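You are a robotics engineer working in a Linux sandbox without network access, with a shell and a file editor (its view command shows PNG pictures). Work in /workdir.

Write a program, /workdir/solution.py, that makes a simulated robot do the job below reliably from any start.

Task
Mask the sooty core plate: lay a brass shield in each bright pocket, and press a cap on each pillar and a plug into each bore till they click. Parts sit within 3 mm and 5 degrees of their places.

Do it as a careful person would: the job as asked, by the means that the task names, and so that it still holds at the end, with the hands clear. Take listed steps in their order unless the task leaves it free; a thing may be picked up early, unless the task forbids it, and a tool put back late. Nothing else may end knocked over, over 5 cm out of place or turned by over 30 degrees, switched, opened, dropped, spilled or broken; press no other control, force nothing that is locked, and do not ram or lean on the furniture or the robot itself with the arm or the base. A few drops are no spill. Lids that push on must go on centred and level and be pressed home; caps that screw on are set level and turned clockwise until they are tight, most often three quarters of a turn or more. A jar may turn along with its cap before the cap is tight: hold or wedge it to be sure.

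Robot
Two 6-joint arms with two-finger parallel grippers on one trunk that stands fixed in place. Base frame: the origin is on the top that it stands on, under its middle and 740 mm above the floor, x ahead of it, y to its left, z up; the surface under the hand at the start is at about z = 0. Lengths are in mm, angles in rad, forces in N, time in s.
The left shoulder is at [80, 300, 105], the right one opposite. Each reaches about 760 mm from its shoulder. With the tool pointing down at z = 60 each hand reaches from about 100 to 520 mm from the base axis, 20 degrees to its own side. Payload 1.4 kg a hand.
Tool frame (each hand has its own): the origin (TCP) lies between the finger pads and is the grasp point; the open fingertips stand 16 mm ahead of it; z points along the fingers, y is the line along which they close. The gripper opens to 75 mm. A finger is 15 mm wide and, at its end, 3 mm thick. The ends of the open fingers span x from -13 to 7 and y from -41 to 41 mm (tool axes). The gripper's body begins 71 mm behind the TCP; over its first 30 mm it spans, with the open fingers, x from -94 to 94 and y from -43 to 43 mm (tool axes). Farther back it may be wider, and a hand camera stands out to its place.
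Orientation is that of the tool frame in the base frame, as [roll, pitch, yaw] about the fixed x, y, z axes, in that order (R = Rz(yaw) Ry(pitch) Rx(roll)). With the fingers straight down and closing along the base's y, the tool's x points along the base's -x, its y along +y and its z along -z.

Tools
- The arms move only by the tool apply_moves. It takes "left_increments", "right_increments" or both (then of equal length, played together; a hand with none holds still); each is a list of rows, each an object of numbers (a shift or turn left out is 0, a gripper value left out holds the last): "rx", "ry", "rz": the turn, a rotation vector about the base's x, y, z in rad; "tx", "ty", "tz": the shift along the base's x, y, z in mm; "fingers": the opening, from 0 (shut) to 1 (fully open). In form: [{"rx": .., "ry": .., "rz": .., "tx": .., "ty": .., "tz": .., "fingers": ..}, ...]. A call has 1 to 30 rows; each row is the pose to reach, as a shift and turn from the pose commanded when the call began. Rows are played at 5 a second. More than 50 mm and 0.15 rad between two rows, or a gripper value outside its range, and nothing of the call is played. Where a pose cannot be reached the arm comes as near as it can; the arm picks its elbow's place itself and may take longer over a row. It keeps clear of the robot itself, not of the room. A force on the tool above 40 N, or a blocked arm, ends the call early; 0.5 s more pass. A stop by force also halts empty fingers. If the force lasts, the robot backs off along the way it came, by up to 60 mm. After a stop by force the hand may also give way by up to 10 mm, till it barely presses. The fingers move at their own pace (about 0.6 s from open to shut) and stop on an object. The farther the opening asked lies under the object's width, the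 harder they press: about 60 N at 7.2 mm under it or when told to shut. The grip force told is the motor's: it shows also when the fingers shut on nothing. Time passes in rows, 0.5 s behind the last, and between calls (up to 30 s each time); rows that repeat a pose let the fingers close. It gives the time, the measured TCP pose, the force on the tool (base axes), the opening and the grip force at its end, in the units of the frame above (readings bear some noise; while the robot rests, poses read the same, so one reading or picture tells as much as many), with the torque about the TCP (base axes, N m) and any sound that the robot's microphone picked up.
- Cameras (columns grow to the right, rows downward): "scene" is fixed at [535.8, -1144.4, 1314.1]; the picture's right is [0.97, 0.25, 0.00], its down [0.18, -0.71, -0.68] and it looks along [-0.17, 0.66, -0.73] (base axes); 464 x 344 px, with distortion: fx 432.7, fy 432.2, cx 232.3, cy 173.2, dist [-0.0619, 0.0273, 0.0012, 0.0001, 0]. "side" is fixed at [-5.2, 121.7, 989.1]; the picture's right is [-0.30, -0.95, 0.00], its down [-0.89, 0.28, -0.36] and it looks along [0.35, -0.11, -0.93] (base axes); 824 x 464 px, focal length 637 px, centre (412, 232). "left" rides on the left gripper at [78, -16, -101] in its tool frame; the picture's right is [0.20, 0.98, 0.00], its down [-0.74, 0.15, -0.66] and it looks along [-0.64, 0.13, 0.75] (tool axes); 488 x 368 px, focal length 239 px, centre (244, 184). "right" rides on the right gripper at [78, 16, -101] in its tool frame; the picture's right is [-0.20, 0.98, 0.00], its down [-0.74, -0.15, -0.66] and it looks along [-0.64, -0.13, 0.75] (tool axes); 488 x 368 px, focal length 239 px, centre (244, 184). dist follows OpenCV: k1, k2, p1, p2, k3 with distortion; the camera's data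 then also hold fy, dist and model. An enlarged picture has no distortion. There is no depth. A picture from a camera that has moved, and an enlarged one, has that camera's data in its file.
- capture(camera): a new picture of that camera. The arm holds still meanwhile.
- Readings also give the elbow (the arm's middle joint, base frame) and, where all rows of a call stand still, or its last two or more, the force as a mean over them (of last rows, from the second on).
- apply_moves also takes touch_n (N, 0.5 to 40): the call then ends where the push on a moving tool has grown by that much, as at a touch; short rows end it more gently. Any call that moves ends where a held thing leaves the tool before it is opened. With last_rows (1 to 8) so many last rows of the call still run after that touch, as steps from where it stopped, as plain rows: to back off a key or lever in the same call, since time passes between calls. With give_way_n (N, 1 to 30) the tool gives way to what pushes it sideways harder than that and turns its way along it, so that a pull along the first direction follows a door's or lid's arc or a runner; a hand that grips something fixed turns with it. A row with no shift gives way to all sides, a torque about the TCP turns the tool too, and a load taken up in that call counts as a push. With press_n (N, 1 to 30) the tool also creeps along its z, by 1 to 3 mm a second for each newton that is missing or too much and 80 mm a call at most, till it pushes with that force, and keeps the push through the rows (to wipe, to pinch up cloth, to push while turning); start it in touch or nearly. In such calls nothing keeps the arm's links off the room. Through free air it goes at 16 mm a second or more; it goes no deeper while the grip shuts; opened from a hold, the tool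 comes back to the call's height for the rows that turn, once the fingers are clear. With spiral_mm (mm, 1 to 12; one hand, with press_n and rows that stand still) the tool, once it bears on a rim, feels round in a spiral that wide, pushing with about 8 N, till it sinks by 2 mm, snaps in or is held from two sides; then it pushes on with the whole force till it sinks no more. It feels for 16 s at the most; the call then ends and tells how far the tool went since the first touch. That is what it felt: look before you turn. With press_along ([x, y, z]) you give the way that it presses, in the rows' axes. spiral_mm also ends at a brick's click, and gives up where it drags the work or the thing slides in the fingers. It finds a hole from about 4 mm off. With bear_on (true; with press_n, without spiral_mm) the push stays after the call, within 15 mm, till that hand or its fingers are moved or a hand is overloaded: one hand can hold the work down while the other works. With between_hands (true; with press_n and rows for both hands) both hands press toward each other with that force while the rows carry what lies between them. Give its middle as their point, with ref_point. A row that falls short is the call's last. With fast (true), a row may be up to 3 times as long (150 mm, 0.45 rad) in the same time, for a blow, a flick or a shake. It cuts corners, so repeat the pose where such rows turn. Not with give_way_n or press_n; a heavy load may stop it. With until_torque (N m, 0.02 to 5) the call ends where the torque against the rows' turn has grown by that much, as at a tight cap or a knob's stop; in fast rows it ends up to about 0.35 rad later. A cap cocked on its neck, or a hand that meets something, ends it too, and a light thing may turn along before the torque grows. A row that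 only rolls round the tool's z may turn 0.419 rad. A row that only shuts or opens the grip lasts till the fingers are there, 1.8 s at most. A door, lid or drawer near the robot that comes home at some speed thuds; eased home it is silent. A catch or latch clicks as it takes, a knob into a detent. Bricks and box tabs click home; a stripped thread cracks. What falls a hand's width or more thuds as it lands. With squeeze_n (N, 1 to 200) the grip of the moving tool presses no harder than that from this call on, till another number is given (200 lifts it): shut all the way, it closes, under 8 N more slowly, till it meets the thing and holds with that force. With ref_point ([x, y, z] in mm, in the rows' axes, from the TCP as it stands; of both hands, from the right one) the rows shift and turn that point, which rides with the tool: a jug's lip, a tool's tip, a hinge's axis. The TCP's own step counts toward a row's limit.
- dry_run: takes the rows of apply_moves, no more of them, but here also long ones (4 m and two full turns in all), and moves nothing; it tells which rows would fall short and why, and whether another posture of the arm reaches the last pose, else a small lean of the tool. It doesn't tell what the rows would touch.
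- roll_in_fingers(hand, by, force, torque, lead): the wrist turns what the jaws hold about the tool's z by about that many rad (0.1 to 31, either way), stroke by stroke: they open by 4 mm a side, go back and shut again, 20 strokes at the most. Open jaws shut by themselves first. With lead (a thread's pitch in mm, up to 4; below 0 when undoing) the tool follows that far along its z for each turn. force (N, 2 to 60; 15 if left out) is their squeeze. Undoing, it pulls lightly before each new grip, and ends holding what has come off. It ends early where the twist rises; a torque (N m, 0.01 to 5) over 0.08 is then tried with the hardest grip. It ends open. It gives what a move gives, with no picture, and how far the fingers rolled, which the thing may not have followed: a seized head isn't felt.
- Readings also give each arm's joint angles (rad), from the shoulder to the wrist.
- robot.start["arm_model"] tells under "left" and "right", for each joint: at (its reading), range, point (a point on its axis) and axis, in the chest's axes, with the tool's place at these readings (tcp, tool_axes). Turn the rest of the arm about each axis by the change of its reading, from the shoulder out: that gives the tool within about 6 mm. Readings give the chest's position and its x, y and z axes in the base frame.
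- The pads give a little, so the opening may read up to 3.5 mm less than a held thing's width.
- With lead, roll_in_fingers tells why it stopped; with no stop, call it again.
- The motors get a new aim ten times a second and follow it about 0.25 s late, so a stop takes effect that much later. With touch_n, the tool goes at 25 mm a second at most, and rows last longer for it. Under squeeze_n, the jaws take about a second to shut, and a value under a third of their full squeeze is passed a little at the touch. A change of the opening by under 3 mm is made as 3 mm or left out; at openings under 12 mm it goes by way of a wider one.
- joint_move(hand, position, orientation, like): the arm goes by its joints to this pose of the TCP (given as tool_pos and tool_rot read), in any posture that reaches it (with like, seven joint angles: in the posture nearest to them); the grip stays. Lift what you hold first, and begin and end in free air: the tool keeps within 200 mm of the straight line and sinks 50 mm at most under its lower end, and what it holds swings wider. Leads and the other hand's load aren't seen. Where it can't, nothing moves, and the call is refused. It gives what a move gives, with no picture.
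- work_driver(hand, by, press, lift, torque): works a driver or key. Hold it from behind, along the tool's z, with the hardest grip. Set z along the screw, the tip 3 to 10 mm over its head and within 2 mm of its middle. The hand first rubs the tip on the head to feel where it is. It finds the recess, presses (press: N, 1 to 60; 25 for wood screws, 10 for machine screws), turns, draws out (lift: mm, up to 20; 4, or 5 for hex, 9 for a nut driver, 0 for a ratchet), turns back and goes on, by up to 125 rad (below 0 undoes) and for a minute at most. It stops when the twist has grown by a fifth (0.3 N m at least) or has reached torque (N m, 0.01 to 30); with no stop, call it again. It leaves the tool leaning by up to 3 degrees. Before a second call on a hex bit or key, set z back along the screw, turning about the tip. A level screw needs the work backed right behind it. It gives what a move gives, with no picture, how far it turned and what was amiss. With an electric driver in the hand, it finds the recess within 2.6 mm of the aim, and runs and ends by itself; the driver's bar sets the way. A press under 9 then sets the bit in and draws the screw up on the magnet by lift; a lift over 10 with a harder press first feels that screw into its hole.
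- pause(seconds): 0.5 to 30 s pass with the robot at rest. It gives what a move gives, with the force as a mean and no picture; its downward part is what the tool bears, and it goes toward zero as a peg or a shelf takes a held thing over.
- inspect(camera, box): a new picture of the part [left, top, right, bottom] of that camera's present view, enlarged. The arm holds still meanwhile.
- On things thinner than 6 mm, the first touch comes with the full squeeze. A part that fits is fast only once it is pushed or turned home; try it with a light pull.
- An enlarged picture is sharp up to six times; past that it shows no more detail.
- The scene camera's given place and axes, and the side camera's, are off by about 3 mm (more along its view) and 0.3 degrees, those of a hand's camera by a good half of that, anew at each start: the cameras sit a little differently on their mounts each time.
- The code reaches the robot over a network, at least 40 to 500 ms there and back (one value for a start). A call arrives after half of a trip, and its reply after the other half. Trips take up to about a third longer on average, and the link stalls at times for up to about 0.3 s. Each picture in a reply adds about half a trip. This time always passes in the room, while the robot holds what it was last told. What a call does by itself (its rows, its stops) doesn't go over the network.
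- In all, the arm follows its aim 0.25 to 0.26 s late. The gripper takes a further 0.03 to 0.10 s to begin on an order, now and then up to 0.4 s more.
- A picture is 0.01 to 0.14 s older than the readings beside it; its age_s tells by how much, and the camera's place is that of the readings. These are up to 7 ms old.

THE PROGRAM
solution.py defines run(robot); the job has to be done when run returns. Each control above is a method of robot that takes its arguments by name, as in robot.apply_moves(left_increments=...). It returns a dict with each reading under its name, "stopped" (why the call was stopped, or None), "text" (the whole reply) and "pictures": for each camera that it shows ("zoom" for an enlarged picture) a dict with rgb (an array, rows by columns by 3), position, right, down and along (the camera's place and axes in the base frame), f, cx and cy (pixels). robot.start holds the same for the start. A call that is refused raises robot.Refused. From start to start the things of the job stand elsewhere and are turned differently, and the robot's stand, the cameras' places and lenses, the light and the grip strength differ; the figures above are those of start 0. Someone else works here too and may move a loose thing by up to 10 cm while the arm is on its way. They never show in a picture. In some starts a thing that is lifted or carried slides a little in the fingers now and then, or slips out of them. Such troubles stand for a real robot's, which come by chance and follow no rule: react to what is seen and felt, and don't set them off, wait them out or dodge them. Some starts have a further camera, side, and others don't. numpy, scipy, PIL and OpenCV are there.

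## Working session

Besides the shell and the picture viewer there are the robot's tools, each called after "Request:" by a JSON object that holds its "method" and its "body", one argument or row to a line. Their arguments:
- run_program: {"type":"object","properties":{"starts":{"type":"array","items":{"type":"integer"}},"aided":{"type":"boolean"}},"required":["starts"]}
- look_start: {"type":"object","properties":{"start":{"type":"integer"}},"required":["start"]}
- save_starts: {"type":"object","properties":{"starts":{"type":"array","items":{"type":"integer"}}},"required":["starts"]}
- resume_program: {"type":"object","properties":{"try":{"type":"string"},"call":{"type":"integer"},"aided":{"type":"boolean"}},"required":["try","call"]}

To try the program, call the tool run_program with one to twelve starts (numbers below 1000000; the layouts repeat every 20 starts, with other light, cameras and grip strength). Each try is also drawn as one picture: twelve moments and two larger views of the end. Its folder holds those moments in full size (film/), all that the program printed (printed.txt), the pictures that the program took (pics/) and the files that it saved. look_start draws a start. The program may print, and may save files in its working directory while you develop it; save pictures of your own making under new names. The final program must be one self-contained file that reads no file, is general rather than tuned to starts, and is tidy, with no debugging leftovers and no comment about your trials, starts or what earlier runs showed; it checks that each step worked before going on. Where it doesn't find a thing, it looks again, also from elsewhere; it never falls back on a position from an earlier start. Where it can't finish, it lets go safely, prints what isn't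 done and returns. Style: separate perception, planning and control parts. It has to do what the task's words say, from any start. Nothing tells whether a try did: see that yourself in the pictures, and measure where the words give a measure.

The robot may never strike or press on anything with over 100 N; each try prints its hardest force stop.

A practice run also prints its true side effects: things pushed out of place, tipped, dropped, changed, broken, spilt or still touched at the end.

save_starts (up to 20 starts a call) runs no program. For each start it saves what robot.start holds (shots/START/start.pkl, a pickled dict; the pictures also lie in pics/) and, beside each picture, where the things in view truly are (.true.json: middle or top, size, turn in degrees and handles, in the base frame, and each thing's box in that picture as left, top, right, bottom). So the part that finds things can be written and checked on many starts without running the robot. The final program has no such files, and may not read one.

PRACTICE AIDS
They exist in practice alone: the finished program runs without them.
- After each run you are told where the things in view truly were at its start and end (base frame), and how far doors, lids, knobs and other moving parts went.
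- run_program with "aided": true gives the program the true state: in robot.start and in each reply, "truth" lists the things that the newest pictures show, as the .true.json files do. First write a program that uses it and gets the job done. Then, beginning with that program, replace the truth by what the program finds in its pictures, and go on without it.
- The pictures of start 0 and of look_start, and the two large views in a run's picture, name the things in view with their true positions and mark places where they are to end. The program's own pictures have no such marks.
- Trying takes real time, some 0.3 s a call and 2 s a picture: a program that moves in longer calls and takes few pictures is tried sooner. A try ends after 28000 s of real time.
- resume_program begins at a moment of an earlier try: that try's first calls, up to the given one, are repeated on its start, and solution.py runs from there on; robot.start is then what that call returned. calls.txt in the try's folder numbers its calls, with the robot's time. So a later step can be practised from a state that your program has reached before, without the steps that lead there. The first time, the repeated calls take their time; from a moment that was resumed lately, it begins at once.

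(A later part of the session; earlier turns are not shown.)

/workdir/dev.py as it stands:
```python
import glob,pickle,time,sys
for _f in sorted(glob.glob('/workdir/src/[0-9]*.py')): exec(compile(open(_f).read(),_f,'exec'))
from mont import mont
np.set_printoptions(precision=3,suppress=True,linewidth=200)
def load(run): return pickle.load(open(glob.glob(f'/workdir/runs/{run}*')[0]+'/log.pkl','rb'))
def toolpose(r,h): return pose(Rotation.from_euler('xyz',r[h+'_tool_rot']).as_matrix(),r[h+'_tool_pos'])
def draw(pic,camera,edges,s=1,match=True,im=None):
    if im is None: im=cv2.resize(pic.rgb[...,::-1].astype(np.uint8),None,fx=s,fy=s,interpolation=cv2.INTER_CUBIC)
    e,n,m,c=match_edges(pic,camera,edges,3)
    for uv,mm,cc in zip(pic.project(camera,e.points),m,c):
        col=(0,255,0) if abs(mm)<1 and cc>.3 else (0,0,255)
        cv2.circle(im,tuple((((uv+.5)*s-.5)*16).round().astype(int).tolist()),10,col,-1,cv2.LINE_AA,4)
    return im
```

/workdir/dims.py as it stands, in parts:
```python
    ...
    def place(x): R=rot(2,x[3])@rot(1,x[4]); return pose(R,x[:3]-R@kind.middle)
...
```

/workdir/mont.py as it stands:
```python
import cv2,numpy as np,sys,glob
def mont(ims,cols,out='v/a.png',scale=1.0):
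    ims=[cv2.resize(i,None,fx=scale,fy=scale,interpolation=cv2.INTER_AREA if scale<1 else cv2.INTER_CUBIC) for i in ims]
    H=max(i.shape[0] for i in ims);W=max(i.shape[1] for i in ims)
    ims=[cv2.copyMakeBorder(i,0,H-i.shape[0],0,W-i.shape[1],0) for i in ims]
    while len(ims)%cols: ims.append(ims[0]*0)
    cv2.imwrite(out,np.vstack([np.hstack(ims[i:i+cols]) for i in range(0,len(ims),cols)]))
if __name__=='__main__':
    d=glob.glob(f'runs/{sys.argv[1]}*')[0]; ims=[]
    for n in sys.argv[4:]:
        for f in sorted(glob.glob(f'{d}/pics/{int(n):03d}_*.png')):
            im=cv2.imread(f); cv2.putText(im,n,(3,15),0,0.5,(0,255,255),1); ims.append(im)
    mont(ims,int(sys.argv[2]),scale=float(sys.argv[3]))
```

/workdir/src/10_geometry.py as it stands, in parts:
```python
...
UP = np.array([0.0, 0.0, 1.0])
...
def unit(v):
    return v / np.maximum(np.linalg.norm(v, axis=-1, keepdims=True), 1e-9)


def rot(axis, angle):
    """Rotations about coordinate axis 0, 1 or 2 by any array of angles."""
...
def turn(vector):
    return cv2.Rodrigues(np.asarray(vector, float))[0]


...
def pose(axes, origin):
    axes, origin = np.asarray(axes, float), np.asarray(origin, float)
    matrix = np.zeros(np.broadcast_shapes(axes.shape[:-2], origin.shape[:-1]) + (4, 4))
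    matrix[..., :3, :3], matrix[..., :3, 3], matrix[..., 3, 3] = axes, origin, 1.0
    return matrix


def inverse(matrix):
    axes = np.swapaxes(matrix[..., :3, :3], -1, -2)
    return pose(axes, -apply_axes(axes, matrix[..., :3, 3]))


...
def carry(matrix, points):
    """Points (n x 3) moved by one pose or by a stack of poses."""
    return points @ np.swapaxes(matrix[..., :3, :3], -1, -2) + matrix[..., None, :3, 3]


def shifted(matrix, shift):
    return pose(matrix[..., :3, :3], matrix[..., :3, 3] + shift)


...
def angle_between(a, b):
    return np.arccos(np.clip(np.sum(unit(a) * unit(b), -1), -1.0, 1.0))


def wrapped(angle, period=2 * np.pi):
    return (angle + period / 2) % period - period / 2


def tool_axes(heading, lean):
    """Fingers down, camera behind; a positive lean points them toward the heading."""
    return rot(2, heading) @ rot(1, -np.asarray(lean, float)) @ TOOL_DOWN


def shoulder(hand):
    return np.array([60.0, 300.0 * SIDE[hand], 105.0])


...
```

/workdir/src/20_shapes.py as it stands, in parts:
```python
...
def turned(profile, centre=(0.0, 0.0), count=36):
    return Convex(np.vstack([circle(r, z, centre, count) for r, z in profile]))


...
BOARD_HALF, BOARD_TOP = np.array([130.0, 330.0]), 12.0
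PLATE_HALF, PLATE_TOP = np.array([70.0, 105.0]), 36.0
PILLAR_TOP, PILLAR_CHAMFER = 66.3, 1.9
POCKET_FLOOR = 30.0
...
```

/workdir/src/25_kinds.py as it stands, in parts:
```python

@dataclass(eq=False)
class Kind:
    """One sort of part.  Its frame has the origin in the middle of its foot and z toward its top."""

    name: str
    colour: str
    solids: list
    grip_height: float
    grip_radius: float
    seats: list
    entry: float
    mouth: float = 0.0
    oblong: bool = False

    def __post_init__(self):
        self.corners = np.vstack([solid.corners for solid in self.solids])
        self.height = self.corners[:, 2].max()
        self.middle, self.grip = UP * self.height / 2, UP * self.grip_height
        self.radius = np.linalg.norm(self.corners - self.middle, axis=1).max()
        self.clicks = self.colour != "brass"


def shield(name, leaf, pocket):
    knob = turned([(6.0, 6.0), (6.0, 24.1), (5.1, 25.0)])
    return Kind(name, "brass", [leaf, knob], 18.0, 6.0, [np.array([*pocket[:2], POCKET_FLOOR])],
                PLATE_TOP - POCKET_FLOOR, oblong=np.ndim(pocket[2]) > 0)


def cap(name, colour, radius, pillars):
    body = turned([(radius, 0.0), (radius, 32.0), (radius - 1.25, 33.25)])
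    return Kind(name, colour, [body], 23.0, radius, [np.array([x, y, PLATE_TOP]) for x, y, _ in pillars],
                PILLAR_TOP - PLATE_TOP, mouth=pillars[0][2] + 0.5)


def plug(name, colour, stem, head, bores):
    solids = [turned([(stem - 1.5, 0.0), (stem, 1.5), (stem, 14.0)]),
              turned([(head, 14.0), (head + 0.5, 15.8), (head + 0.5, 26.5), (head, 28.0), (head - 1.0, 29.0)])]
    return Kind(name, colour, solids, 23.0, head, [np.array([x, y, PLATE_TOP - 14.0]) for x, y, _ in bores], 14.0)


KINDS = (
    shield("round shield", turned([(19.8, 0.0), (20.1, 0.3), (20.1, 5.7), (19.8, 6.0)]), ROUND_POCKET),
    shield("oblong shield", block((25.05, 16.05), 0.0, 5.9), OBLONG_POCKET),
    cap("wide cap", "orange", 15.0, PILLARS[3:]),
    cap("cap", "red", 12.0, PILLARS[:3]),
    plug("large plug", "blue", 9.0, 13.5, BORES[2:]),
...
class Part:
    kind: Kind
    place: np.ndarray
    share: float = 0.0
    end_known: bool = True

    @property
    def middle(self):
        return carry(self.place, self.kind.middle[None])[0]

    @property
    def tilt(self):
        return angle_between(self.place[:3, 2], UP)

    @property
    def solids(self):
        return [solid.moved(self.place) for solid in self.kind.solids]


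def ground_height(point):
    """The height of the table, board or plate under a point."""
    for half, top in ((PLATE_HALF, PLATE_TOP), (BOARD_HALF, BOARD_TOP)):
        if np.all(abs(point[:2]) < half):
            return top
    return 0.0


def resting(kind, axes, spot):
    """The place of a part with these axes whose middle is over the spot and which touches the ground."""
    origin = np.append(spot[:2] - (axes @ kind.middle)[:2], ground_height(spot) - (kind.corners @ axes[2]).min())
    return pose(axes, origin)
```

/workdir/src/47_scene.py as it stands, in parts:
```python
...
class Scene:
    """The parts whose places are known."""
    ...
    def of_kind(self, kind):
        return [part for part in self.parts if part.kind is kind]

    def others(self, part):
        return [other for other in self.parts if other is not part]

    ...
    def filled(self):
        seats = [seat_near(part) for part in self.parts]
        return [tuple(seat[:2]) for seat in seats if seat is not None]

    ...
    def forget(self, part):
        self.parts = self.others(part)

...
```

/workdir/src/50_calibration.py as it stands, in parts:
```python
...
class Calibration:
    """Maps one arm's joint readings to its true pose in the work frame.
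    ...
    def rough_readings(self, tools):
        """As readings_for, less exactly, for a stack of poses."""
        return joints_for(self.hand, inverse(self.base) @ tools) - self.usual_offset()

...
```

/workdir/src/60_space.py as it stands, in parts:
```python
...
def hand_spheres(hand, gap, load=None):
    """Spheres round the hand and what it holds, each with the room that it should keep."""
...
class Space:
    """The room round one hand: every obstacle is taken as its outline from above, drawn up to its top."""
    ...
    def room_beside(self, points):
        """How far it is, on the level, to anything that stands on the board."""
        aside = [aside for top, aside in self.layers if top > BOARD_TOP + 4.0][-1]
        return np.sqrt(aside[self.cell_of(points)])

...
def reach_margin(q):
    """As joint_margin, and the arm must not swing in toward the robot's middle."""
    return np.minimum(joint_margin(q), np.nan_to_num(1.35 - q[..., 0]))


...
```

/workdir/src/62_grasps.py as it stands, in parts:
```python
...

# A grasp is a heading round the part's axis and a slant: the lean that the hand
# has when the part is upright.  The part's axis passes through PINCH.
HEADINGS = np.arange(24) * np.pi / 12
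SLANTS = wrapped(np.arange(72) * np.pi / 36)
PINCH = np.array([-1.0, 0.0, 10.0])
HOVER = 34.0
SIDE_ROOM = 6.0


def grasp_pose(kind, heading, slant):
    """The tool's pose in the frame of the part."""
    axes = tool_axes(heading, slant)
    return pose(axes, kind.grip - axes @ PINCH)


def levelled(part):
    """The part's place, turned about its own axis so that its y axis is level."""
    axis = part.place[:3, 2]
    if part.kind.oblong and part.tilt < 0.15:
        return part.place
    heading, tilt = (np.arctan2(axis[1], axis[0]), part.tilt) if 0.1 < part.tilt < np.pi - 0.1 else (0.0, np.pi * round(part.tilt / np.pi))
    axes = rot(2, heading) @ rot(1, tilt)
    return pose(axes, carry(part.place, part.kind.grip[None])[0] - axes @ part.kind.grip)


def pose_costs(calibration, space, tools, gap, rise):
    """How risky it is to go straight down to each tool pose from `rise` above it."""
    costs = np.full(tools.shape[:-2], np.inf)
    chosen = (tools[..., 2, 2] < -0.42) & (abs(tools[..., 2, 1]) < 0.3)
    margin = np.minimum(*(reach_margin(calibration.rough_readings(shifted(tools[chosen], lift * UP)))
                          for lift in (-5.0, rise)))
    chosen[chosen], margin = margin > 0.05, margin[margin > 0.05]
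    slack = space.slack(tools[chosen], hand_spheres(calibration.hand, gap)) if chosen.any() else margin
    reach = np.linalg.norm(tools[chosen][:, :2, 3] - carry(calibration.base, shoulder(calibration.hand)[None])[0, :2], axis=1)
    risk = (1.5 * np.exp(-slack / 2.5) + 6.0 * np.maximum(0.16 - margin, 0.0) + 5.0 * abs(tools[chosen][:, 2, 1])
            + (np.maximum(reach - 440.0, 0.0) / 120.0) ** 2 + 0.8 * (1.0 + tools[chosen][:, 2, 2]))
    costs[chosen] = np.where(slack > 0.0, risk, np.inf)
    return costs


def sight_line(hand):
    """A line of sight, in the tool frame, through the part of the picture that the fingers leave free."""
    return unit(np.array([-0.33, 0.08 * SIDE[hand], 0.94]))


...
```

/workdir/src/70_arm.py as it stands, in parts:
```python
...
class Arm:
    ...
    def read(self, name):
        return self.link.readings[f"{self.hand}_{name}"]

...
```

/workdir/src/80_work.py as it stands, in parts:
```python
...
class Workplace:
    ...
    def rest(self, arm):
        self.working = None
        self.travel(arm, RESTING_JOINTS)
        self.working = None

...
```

```bash
cd /workdir && python - <<'E'
p='/workdir/src/25_kinds.py'
s=open(p).read()
a=s.index('@dataclass(eq=False)\nclass Kind'); b=s.index('KINDS = (')
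s=s[:a]+'''@dataclass(eq=False)
class Kind:
    """One sort of part.  Its frame has the origin in the middle of its foot and z toward its top.

    `entry` and `release` are the foot's heights over a seat at which it enters and is let go;
    `leeway` is the tilt from which it falls upright when it is let go on level ground.
    """

    name: str
    colour: str
    solids: list
    grip_height: float
    grip_radius: float
    seats: list
    entry: float
    release: float
    leeway: float
    mouth: float = 0.0
    oblong: bool = False

    def __post_init__(self):
        self.corners = np.vstack([solid.corners for solid in self.solids])
        self.height = self.corners[:, 2].max()
        self.middle, self.grip = UP * self.height / 2, UP * self.grip_height
        self.radius = np.linalg.norm(self.corners - self.middle, axis=1).max()
        self.clicks = self.colour != "brass"


def shield(name, leaf, pocket):
    knob = turned([(6.0, 6.0), (6.0, 24.1), (5.1, 25.0)])
    return Kind(name, "brass", [leaf, knob], 18.0, 6.0, [np.array([*pocket[:2], POCKET_FLOOR])],
                entry=PLATE_TOP - POCKET_FLOOR, release=0.0, leeway=0.0, oblong=np.ndim(pocket[2]) > 0)


def cap(name, colour, radius, pillars):
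    body = turned([(radius, 0.0), (radius, 32.0), (radius - 1.25, 33.25)])
    return Kind(name, colour, [body], 23.0, radius, [np.array([x, y, PLATE_TOP]) for x, y, _ in pillars],
                entry=PILLAR_TOP - PLATE_TOP, release=16.0, leeway=0.36, mouth=pillars[0][2] + 0.5)


def plug(name, colour, stem, head, bores):
    solids = [turned([(stem - 1.5, 0.0), (stem, 1.5), (stem, 14.0)]),
              turned([(head, 14.0), (head + 0.5, 15.8), (head + 0.5, 26.5), (head, 28.0), (head - 1.0, 29.0)])]
    return Kind(name, colour, solids, 23.0, head, [np.array([x, y, PLATE_TOP - 14.0]) for x, y, _ in bores],
                entry=14.0, release=6.0, leeway=(stem - 4.5) / 22.0)


'''+s[b:]
s=s.replace('''    end_known: bool = True

''','''    end_known: bool = True
    home: bool = False

''')
s=s.replace('''    @property
    def tilt(self):''','''    @property
    def grip(self):
        return carry(self.place, self.kind.grip[None])[0]

    @property
    def tilt(self):''')
open(p,'w').write(s)

p='/workdir/src/62_grasps.py'
s=open(p).read()
a=s.index('# A grasp is'); b=s.index('def sight_line')
s=s[:a]+'''HEADINGS = np.arange(24) * np.pi / 12
SLANT_STEP = np.pi / 36
SLANTS = wrapped(np.arange(72) * SLANT_STEP)
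PINCH = np.array([-1.0, 0.0, 10.0])
LEAST_PINCH_HEIGHT = 12.5
HOVER = 34.0
SIDE_ROOM = 6.0


@dataclass
class Grip:
    """Tool poses in a part's frame, one for each slant: each turn of the hand about the closing line."""

    holds: np.ndarray
    width: float
    cost: float = 0.0

    @property
    def gap(self):
        return self.width + 2 * SIDE_ROOM


def grips_of(kind):
    """The ways to take a part: across its axis, or by its two ends."""

    def grip(axes, point, width, cost=0.0):
        axes = axes @ tool_axes(0.0, SLANTS)
        return Grip(pose(axes, point - axes @ PINCH), width, cost)

    grips = [grip(rot(2, heading), kind.grip, 2 * kind.grip_radius) for heading in HEADINGS[:12 if kind.oblong else 1]]
    if kind.clicks:
        grips += [grip(rot(0, sense * np.pi / 2), kind.middle, kind.height, 1.0) for sense in (1, -1)]
    return grips


def spins_of(kind, places, count=24):
    """For each place, those that look the same."""
    count = 2 if kind.oblong else count
    return places[..., None, :, :] @ pose(rot(2, np.arange(count) * 2 * np.pi / count), np.zeros(3))


def turned_onto(axes, goal):
    """The axes after the least turn that takes their z to the goal."""
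    return turn(unit(np.cross(axes[:, 2], goal)) * angle_between(axes[:, 2], goal)) @ axes


def levelled(part):
    """The part's place with its axis set upright or level if it nearly is, and its y axis level."""
    axis, tilt = part.place[:3, 2], part.tilt
    slope = wrapped(tilt, np.pi / 2)
    tilt -= slope * (abs(slope) < 0.1)
    axes = rot(2, np.arctan2(axis[1], axis[0])) @ rot(1, tilt)
    if part.kind.oblong:
        axes = turned_onto(part.place[:3, :3], axes[:, 2])
    return pose(axes, part.grip - axes @ part.kind.grip)


def clear_of_ground(kind, place):
    """The place, raised as far as the fingertips need to clear the ground beside the part."""
    grip = carry(place, kind.grip[None])[0]
    return shifted(place, max(ground_height(grip) + LEAST_PINCH_HEIGHT - grip[2], 0.0) * UP)


def pose_costs(calibration, space, tools, gap, rise):
    """How risky it is to go straight down to each tool pose from `rise` above it."""
    costs = np.full(tools.shape[:-2], np.inf)
    chosen = (tools[..., 2, 2] < -0.42) & (abs(tools[..., 2, 1]) < 0.52)
    margin = np.minimum(*(reach_margin(calibration.rough_readings(shifted(tools[chosen], lift * UP)))
                          for lift in (-5.0, rise)))
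    chosen[chosen], margin = margin > 0.05, margin[margin > 0.05]
    if chosen.any():
        tools = tools[chosen]
        slack = space.slack(tools, hand_spheres(calibration.hand, gap))
        reach = np.linalg.norm((carry(inverse(calibration.base), tools[:, :3, 3]) - shoulder(calibration.hand))[:, :2], axis=1)
        risk = (1.5 * np.exp(-slack / 2.5) + 6.0 * np.maximum(0.16 - margin, 0.0) + 4.0 * abs(tools[:, 2, 1])
                + (np.maximum(reach - 440.0, 0.0) / 120.0) ** 2 + 1.0 + tools[:, 2, 2])
        costs[chosen] = np.where(slack > -1.5, risk, np.inf)
    return costs


'''+s[b:]
open(p,'w').write(s)
E
cat > src/65_routes.py <<'E'
# ----------------------------------------------------------------------------
# Planning: routes that take a part to its seat, if need be by way of stops on the
# board where it is put down and taken anew, so as to stand it up or change hands
# ----------------------------------------------------------------------------

TRANSFER_COST = 2.0
SEAT_LEEWAY = 0.09
SEAT_HOVER = 12.0
FINGERTIPS = np.array([1.0, 0.0, 16.0])


@dataclass
class Transfer:
    """One pick and put.  `pick` and `put` are tool poses; `hold` is the tool's pose in the part's frame."""

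    hand: str
    part: Part
    grip: Grip
    hold: np.ndarray
    pick: np.ndarray
    put: np.ndarray
    seat: np.ndarray
    cost: float


class Stations:
    """Places of a part, each with its spins, and what each hand's grips cost there."""

    def __init__(self, places, grips, rooms, rise, leeway=0.0, extra=0.0, scatter=None):
        self.places, self.grips = places, grips
        self.take, self.spin, self.give, self.tip = {}, {}, {}, {}
        tips = np.arange(-int(leeway / SLANT_STEP), int(leeway / SLANT_STEP) + 1)
        for calibration, space in rooms:
            hand = calibration.hand
            costs = np.stack([pose_costs(calibration, space, places[:, :, None] @ grip.holds, grip.gap, rise)
                              + grip.cost for grip in grips], 2)
            if scatter is not None:
                costs += scatter(costs.shape)
            self.take[hand], self.spin[hand] = costs.min(1), costs.argmin(1)
            tipped = np.stack([np.roll(self.take[hand], tip, 2) + 1.2 * (tip * SLANT_STEP / max(leeway, 0.01)) ** 2
                               for tip in tips])
            self.give[hand] = tipped.min(0) + np.reshape(extra, (-1, 1, 1))
            self.tip[hand] = tips[tipped.argmin(0)]

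    def tool(self, hand, station, grip, slant, giving):
        if giving:
            slant = (slant - self.tip[hand][station, grip, slant]) % len(SLANTS)
        return self.places[station, self.spin[hand][station, grip, slant]] @ self.grips[grip].holds[slant]


def free_spots(space, count=14):
    """Spots with plenty of room round them, well spread; those on the board come first."""
    spots = [(x, sense * y) for y in (155, 200, 245, 290) for x in (-90, -45, 0, 45, 90) for sense in (1, -1)]
    spots += [(-190, y) for y in (-150, -75, 0, 75, 150)]
    spots = np.array([(*spot, ground_height(np.array(spot))) for spot in spots], float)
    spots = spots[space.room_beside(spots) > 36.0]
    chosen = list(spots[np.argsort(np.linalg.norm(spots[:, :2] - (-40.0, 0.0), axis=1))[:1]])
    while 0 < len(chosen) < min(count, len(spots)):
        apart = np.linalg.norm(spots[:, None] - chosen, axis=2).min(1)
        chosen.append(spots[np.argmax(apart * np.where(spots[:, 2] > 0, 1.0, 0.5))])
    return chosen


def stops_for(kind, grips, rooms, scatter):
    """The stations at which a part of this kind may be put down on its way."""
    spots = free_spots(rooms[0][1])
    if not spots:
        return []
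    stops = []
    ways = [(0.0, HEADINGS[:12 if kind.oblong else 1], 24, kind.leeway, 0.04 / max(kind.leeway, 0.04) * kind.clicks)]
    ways += [(np.pi / 2, HEADINGS, 2, 0.18, 0.3)] * kind.clicks
    for tilt, headings, spins, leeway, cost in ways:
        places = [clear_of_ground(kind, resting(kind, rot(2, heading) @ rot(1, tilt), spot))
                  for spot in spots for heading in headings]
        extra = np.repeat([cost + 0.6 * (spot[2] < BOARD_TOP) for spot in spots], len(headings))
        stops.append(Stations(spins_of(kind, np.array(places), spins), grips, rooms, HOVER, leeway, extra, scatter))
    return stops


def first_transfer(part, start, stops, goal, seat):
    """The first transfer on the cheapest route from the start to the goal, which lies over the seat."""
    ahead = [(goal, np.zeros(1))]
    for _ in range(3):
        onward = {hand: np.minimum.reduce([(stations.give[hand] + rest[:, None, None]).min(0) for stations, rest in ahead])
                  for hand in SIDE}
        used = ahead
        ahead = ahead[:1] + [(stop, TRANSFER_COST + np.minimum(*((stop.take[hand] + onward[hand]).min((1, 2))
                                                                  for hand in SIDE))) for stop in stops]
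    totals = {hand: TRANSFER_COST + start.take[hand][0] + onward[hand] for hand in SIDE}
    hand = min(SIDE, key=lambda side: totals[side].min())
    grip, slant = np.unravel_index(totals[hand].argmin(), totals[hand].shape)
    choices = [(stations.give[hand][:, grip, slant] + rest, stations) for stations, rest in used]
    costs, stations = min(choices, key=lambda choice: choice[0].min())
    return Transfer(hand, part, start.grips[grip], start.grips[grip].holds[slant],
                    start.tool(hand, 0, grip, slant, False), stations.tool(hand, costs.argmin(), grip, slant, True),
                    seat if stations is goal else None, totals[hand].min())


def plan_transfer(calibrations, scene, parts, seats, scatter):
    """The next transfer that brings one of these like parts nearer to one of the seats, or None."""
    kind = parts[0].kind
    grips = grips_of(kind)

    def rooms(apart_from):
        return [(calibration, Space(calibration.hand, calibration.base, scene.others(apart_from)))
                for calibration in calibrations]

    stops, routes = stops_for(kind, grips, rooms(None), scatter), []
    for part in parts:
        room = rooms(part)
        start = Stations(spins_of(kind, clear_of_ground(kind, levelled(part))[None]), grips, room, HOVER, scatter=scatter)
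        routes.append([])
        for seat in seats:
            goal = Stations(spins_of(kind, pose(np.eye(3), seat + kind.release * UP)[None]), grips, room,
                            kind.entry + SEAT_HOVER - kind.release, SEAT_LEEWAY * kind.clicks, scatter=scatter)
            routes[-1].append(first_transfer(part, start, stops, goal, seat))
    pairings = [[row[column] for row, column in zip(routes, order)] for order in permutations(range(len(seats)))]
    pairing = min(pairings, key=lambda chosen: sum(min(route.cost, 100.0) for route in chosen))
    best = min(pairing, key=lambda route: route.cost)
    return best if np.isfinite(best.cost) else None


def plan_press(calibrations, scene, part, scatter):
    """The hand, and its pose as upright as can be, that sets the shut fingertips on a part's top."""
    top = carry(part.place, UP[None] * part.kind.height)[0]
    axes = tool_axes(HEADINGS[:, None], np.radians(np.arange(-30, 45, 5))).reshape(-1, 3, 3)
    tools, choices = pose(axes, top - axes @ FINGERTIPS), []
    for calibration in calibrations:
        space = Space(calibration.hand, calibration.base, scene.others(part))
        costs = pose_costs(calibration, space, shifted(tools, -4.0 * UP), 0.0, 20.0)
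        costs += 8.0 * (1.0 + axes[:, 2, 2]) + scatter(costs.shape)
        choices.append((costs.min(), calibration.hand, tools[np.argmin(costs)]))
    return min(choices, key=lambda choice: choice[0])
E
cat > plan_test.py <<'E'
from dev import *
import json,re
def cals(px,py):
    out=[]
    D=pickle.load(open('runs/009_start1/scene.pkl','rb'))[1]
    for h,seat,base,vals in D:
        c=Calibration(h,seat,pose(np.eye(3),(-px,-py,0))); out.append(c)
    return out
names={'large bore plug':4,'oblong shield':1,'pillar cap':3,'round shield':0,'small bore plug':5,'wide pillar cap':2}
def scene_of(n,rng):
    T=json.load(open(glob.glob(f'shots/{n}/pics/*scene*.true.json')[0])); T=T if isinstance(T,list) else T.get('things',T)
    txt=open('layouts.txt').read().split('== ')[1:][n].split('\n')[1:]
    items=[]
    for l in txt:
        m=re.match(r'\s+(.*?) \[(.*?)\] (\[.*?\]|None) (\S+) (\S+)',l)
        if m: items.append((m.group(1),np.array([float(x) for x in m.group(2).split(',')]),m.group(4),m.group(5)))
    pc=[c for nm,c,_,_ in items if 'plate' in nm][0]*[1,1,0]
    sc=Scene()
    for nm,c,yaw,tilt in items:
        if nm in names:
            k=KINDS[names[nm]]; t=np.radians(float(tilt)); h=rng.uniform(0,6.3) if abs(t-np.pi/2)<.1 or t==0 else 0
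            ax=rot(2,h)@rot(1,t); sc.parts.append(Part(k,pose(ax,c-pc-ax@k.middle)))
    return sc,pc
def lean(T): return np.degrees(np.arcsin(-T[2,0]))
if __name__=='__main__':
  for n in map(int,sys.argv[1:]):
    rng=np.random.default_rng(n); sc,pc=scene_of(n,rng); C=cals(*pc[:2]); t0=time.time(); out=[]; N=0
    for kind in KINDS:
        for it in range(12):
            parts=[p for p in sc.of_kind(kind) if not p.home]
            seats=[s for s in kind.seats if tuple(s[:2]) not in sc.filled()]
            if not parts: break
            t=plan_transfer(C,sc,parts,seats,lambda s:0)
            if t is None: out.append(f'{kind.name}:NONE'); break
            N+=1; pl=t.put@inverse(t.hold); p=Part(kind,pl); tl=np.degrees(p.tilt)
            out.append(f"{''.join(w[0] for w in kind.name.split())}{t.hand[0].upper()}{'e' if t.grip.cost else ''}{lean(t.pick):.0f}>{lean(t.put):.0f}{'S' if t.seat is not None else 'u' if tl<45 else 'l'}{'' if min(tl,abs(tl-90))<1 else '~%.0f'%tl}({t.cost:.1f})")
            sc.forget(t.part)
            if t.seat is not None:
                sc.parts.append(Part(kind,pose(np.eye(3),t.seat),home=True))
                if kind.clicks:
                    c,h,T=plan_press(C,sc,sc.parts[-1],lambda s:0); out[-1]+=f'p{lean(T):.0f}'
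            else:
                ax=turned_onto(pl[:3,:3],UP if tl<45 else unit(pl[:3,2]*[1,1,0])); sc.parts.append(Part(kind,resting(kind,ax,p.middle)))
    print(n,N,f'{time.time()-t0:.0f}s',' '.join(out))
E
sed -i '/json.load(open(glob/d' plan_test.py; (python plan_test.py 0 1 3 4 > v/p1.txt 2>&1 &) ; python plan_test.py 7 8 13 18; sleep 5; cat v/p1.txt
```

```text
7 12 14s rsL-0>-0S(2.3) osL-0>-0S(2.3) wcL15>15S(2.2)p-30 cL-35>55S(3.0)p-30 cL-0>-0l(5.8) cL-40>50S(3.0)p-30 cL25>25l(7.5) cL-35>55S(3.0)p-30 lpL-0>-0S(2.1)p-0 lpR10>10S(2.2)p-0 spR50>-40S(4.2)p-0 spR-30>60S(4.8)p-0
8 12 16s rsL-5>-5S(2.4) osR-0>-0S(2.3) wcL45>-45S(4.3)p-30 cR30>-60S(4.1)p-30 cL25>-60S~5(6.2)p-30 cL-0>-0l(5.8) cL-35>55S(3.0)p-30 lpL-0>-0S(2.1)p-0 lpR-0>-0S(2.1)p-0 spR-35>55S(3.6)p-5 spR15>15l(7.0) spR-35>55S(3.3)p-0
13 15 18s rsR-10>-10S(2.6) osR-0>-0S(2.3) wcL35>35l(7.7) wcR40>-50S(3.0)p-30 cL-0>-0l(5.8) cL-35>55S(3.0)p-30 cL-0>-0l(5.9) cL-35>55S(3.0)p-30 cR10>10l(6.7) cR30>-60S(3.5)p-30 lpR-0>-0S(2.1)p-0 lpL5>5S(2.1)p-0 spR-20>65S~5(5.7)p-0 spR-0>-0l(6.1) spR-35>55S(3.3)p-0
18 12 14s rsR-0>-0S(2.3) osR-0>-0S(2.3) wcR35>-55S(3.5)p-30 cL-20>65S~5(4.3)p-30 cL5>5l(6.2) cR-25>65S(3.2)p-30 cR-35>50l~95(8.1) cL-35>55S(3.0)p-30 lpR-0>-0S(2.1)p-0 lpL5>5S(2.1)p-0 spR-35>55S(3.3)p-0 spR45>-45S(4.1)p-0
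0 13 16s rsL-5>-5S(2.4) osR-0>-0S(2.3) wcR20>20S(2.5)p-30 cL-0>-0l(5.9) cL-30>60S(3.0)p-30 cL-0>-0l(5.8) cL-35>55S(3.1)p-30 cL15>15l(6.7) cL-35>55S(3.0)p-30 lpR-0>-0S(2.1)p-0 lpL-0>-0S(2.1)p-0 spR50>-40S(3.7)p-0 spR-35>55S(3.8)p-5
1 13 16s rsL-5>-5S(2.4) osR-0>-0S(2.3) wcR20>20S(2.5)p-30 cL30>-60S(3.8)p-30 cL-20>65S~5(4.5)p-30 cR16>40l(7.0) cR-35>55S(3.0)p-30 lpL-0>-0S(2.1)p-0 lpR-0>-0S(2.1)p-0 spR-5>-5l(6.1) spR-40>50S(3.3)p-5 spL15>15l(6.7) spL-40>50S(3.3)p-0
3 14 16s rsL-5>-5S(2.4) osR-0>-0S(2.3) wcR25>25l(7.7) wcR-35>55S(2.8)p-30 cL30>-60S(3.5)p-30 cL30>-60S(3.5)p-30 cR15>15l(6.4) cR-35>55S(3.0)p-30 lpR-0>-0S(2.1)p-0 lpL-0>-0S(2.1)p-0 spL-15>-15l(6.5) spL-40>50S(3.3)p-0 spR0>-0l(9.3) spR-35>55S(3.3)p-5
4 10 11s rsL-0>-0S(2.3) osR-0>-0S(2.3) wcR-5>-5S(2.1)p-30 cL30>-60S(3.5)p-30 cL-25>65S(3.1)p-30 cR30>-60S(4.2)p-30 lpL-0>-0S(2.1)p-0 lpR-0>-0S(2.1)p-0 spR-0>-0S(2.2)p-0 spR-35>55S(3.4)p-0
```

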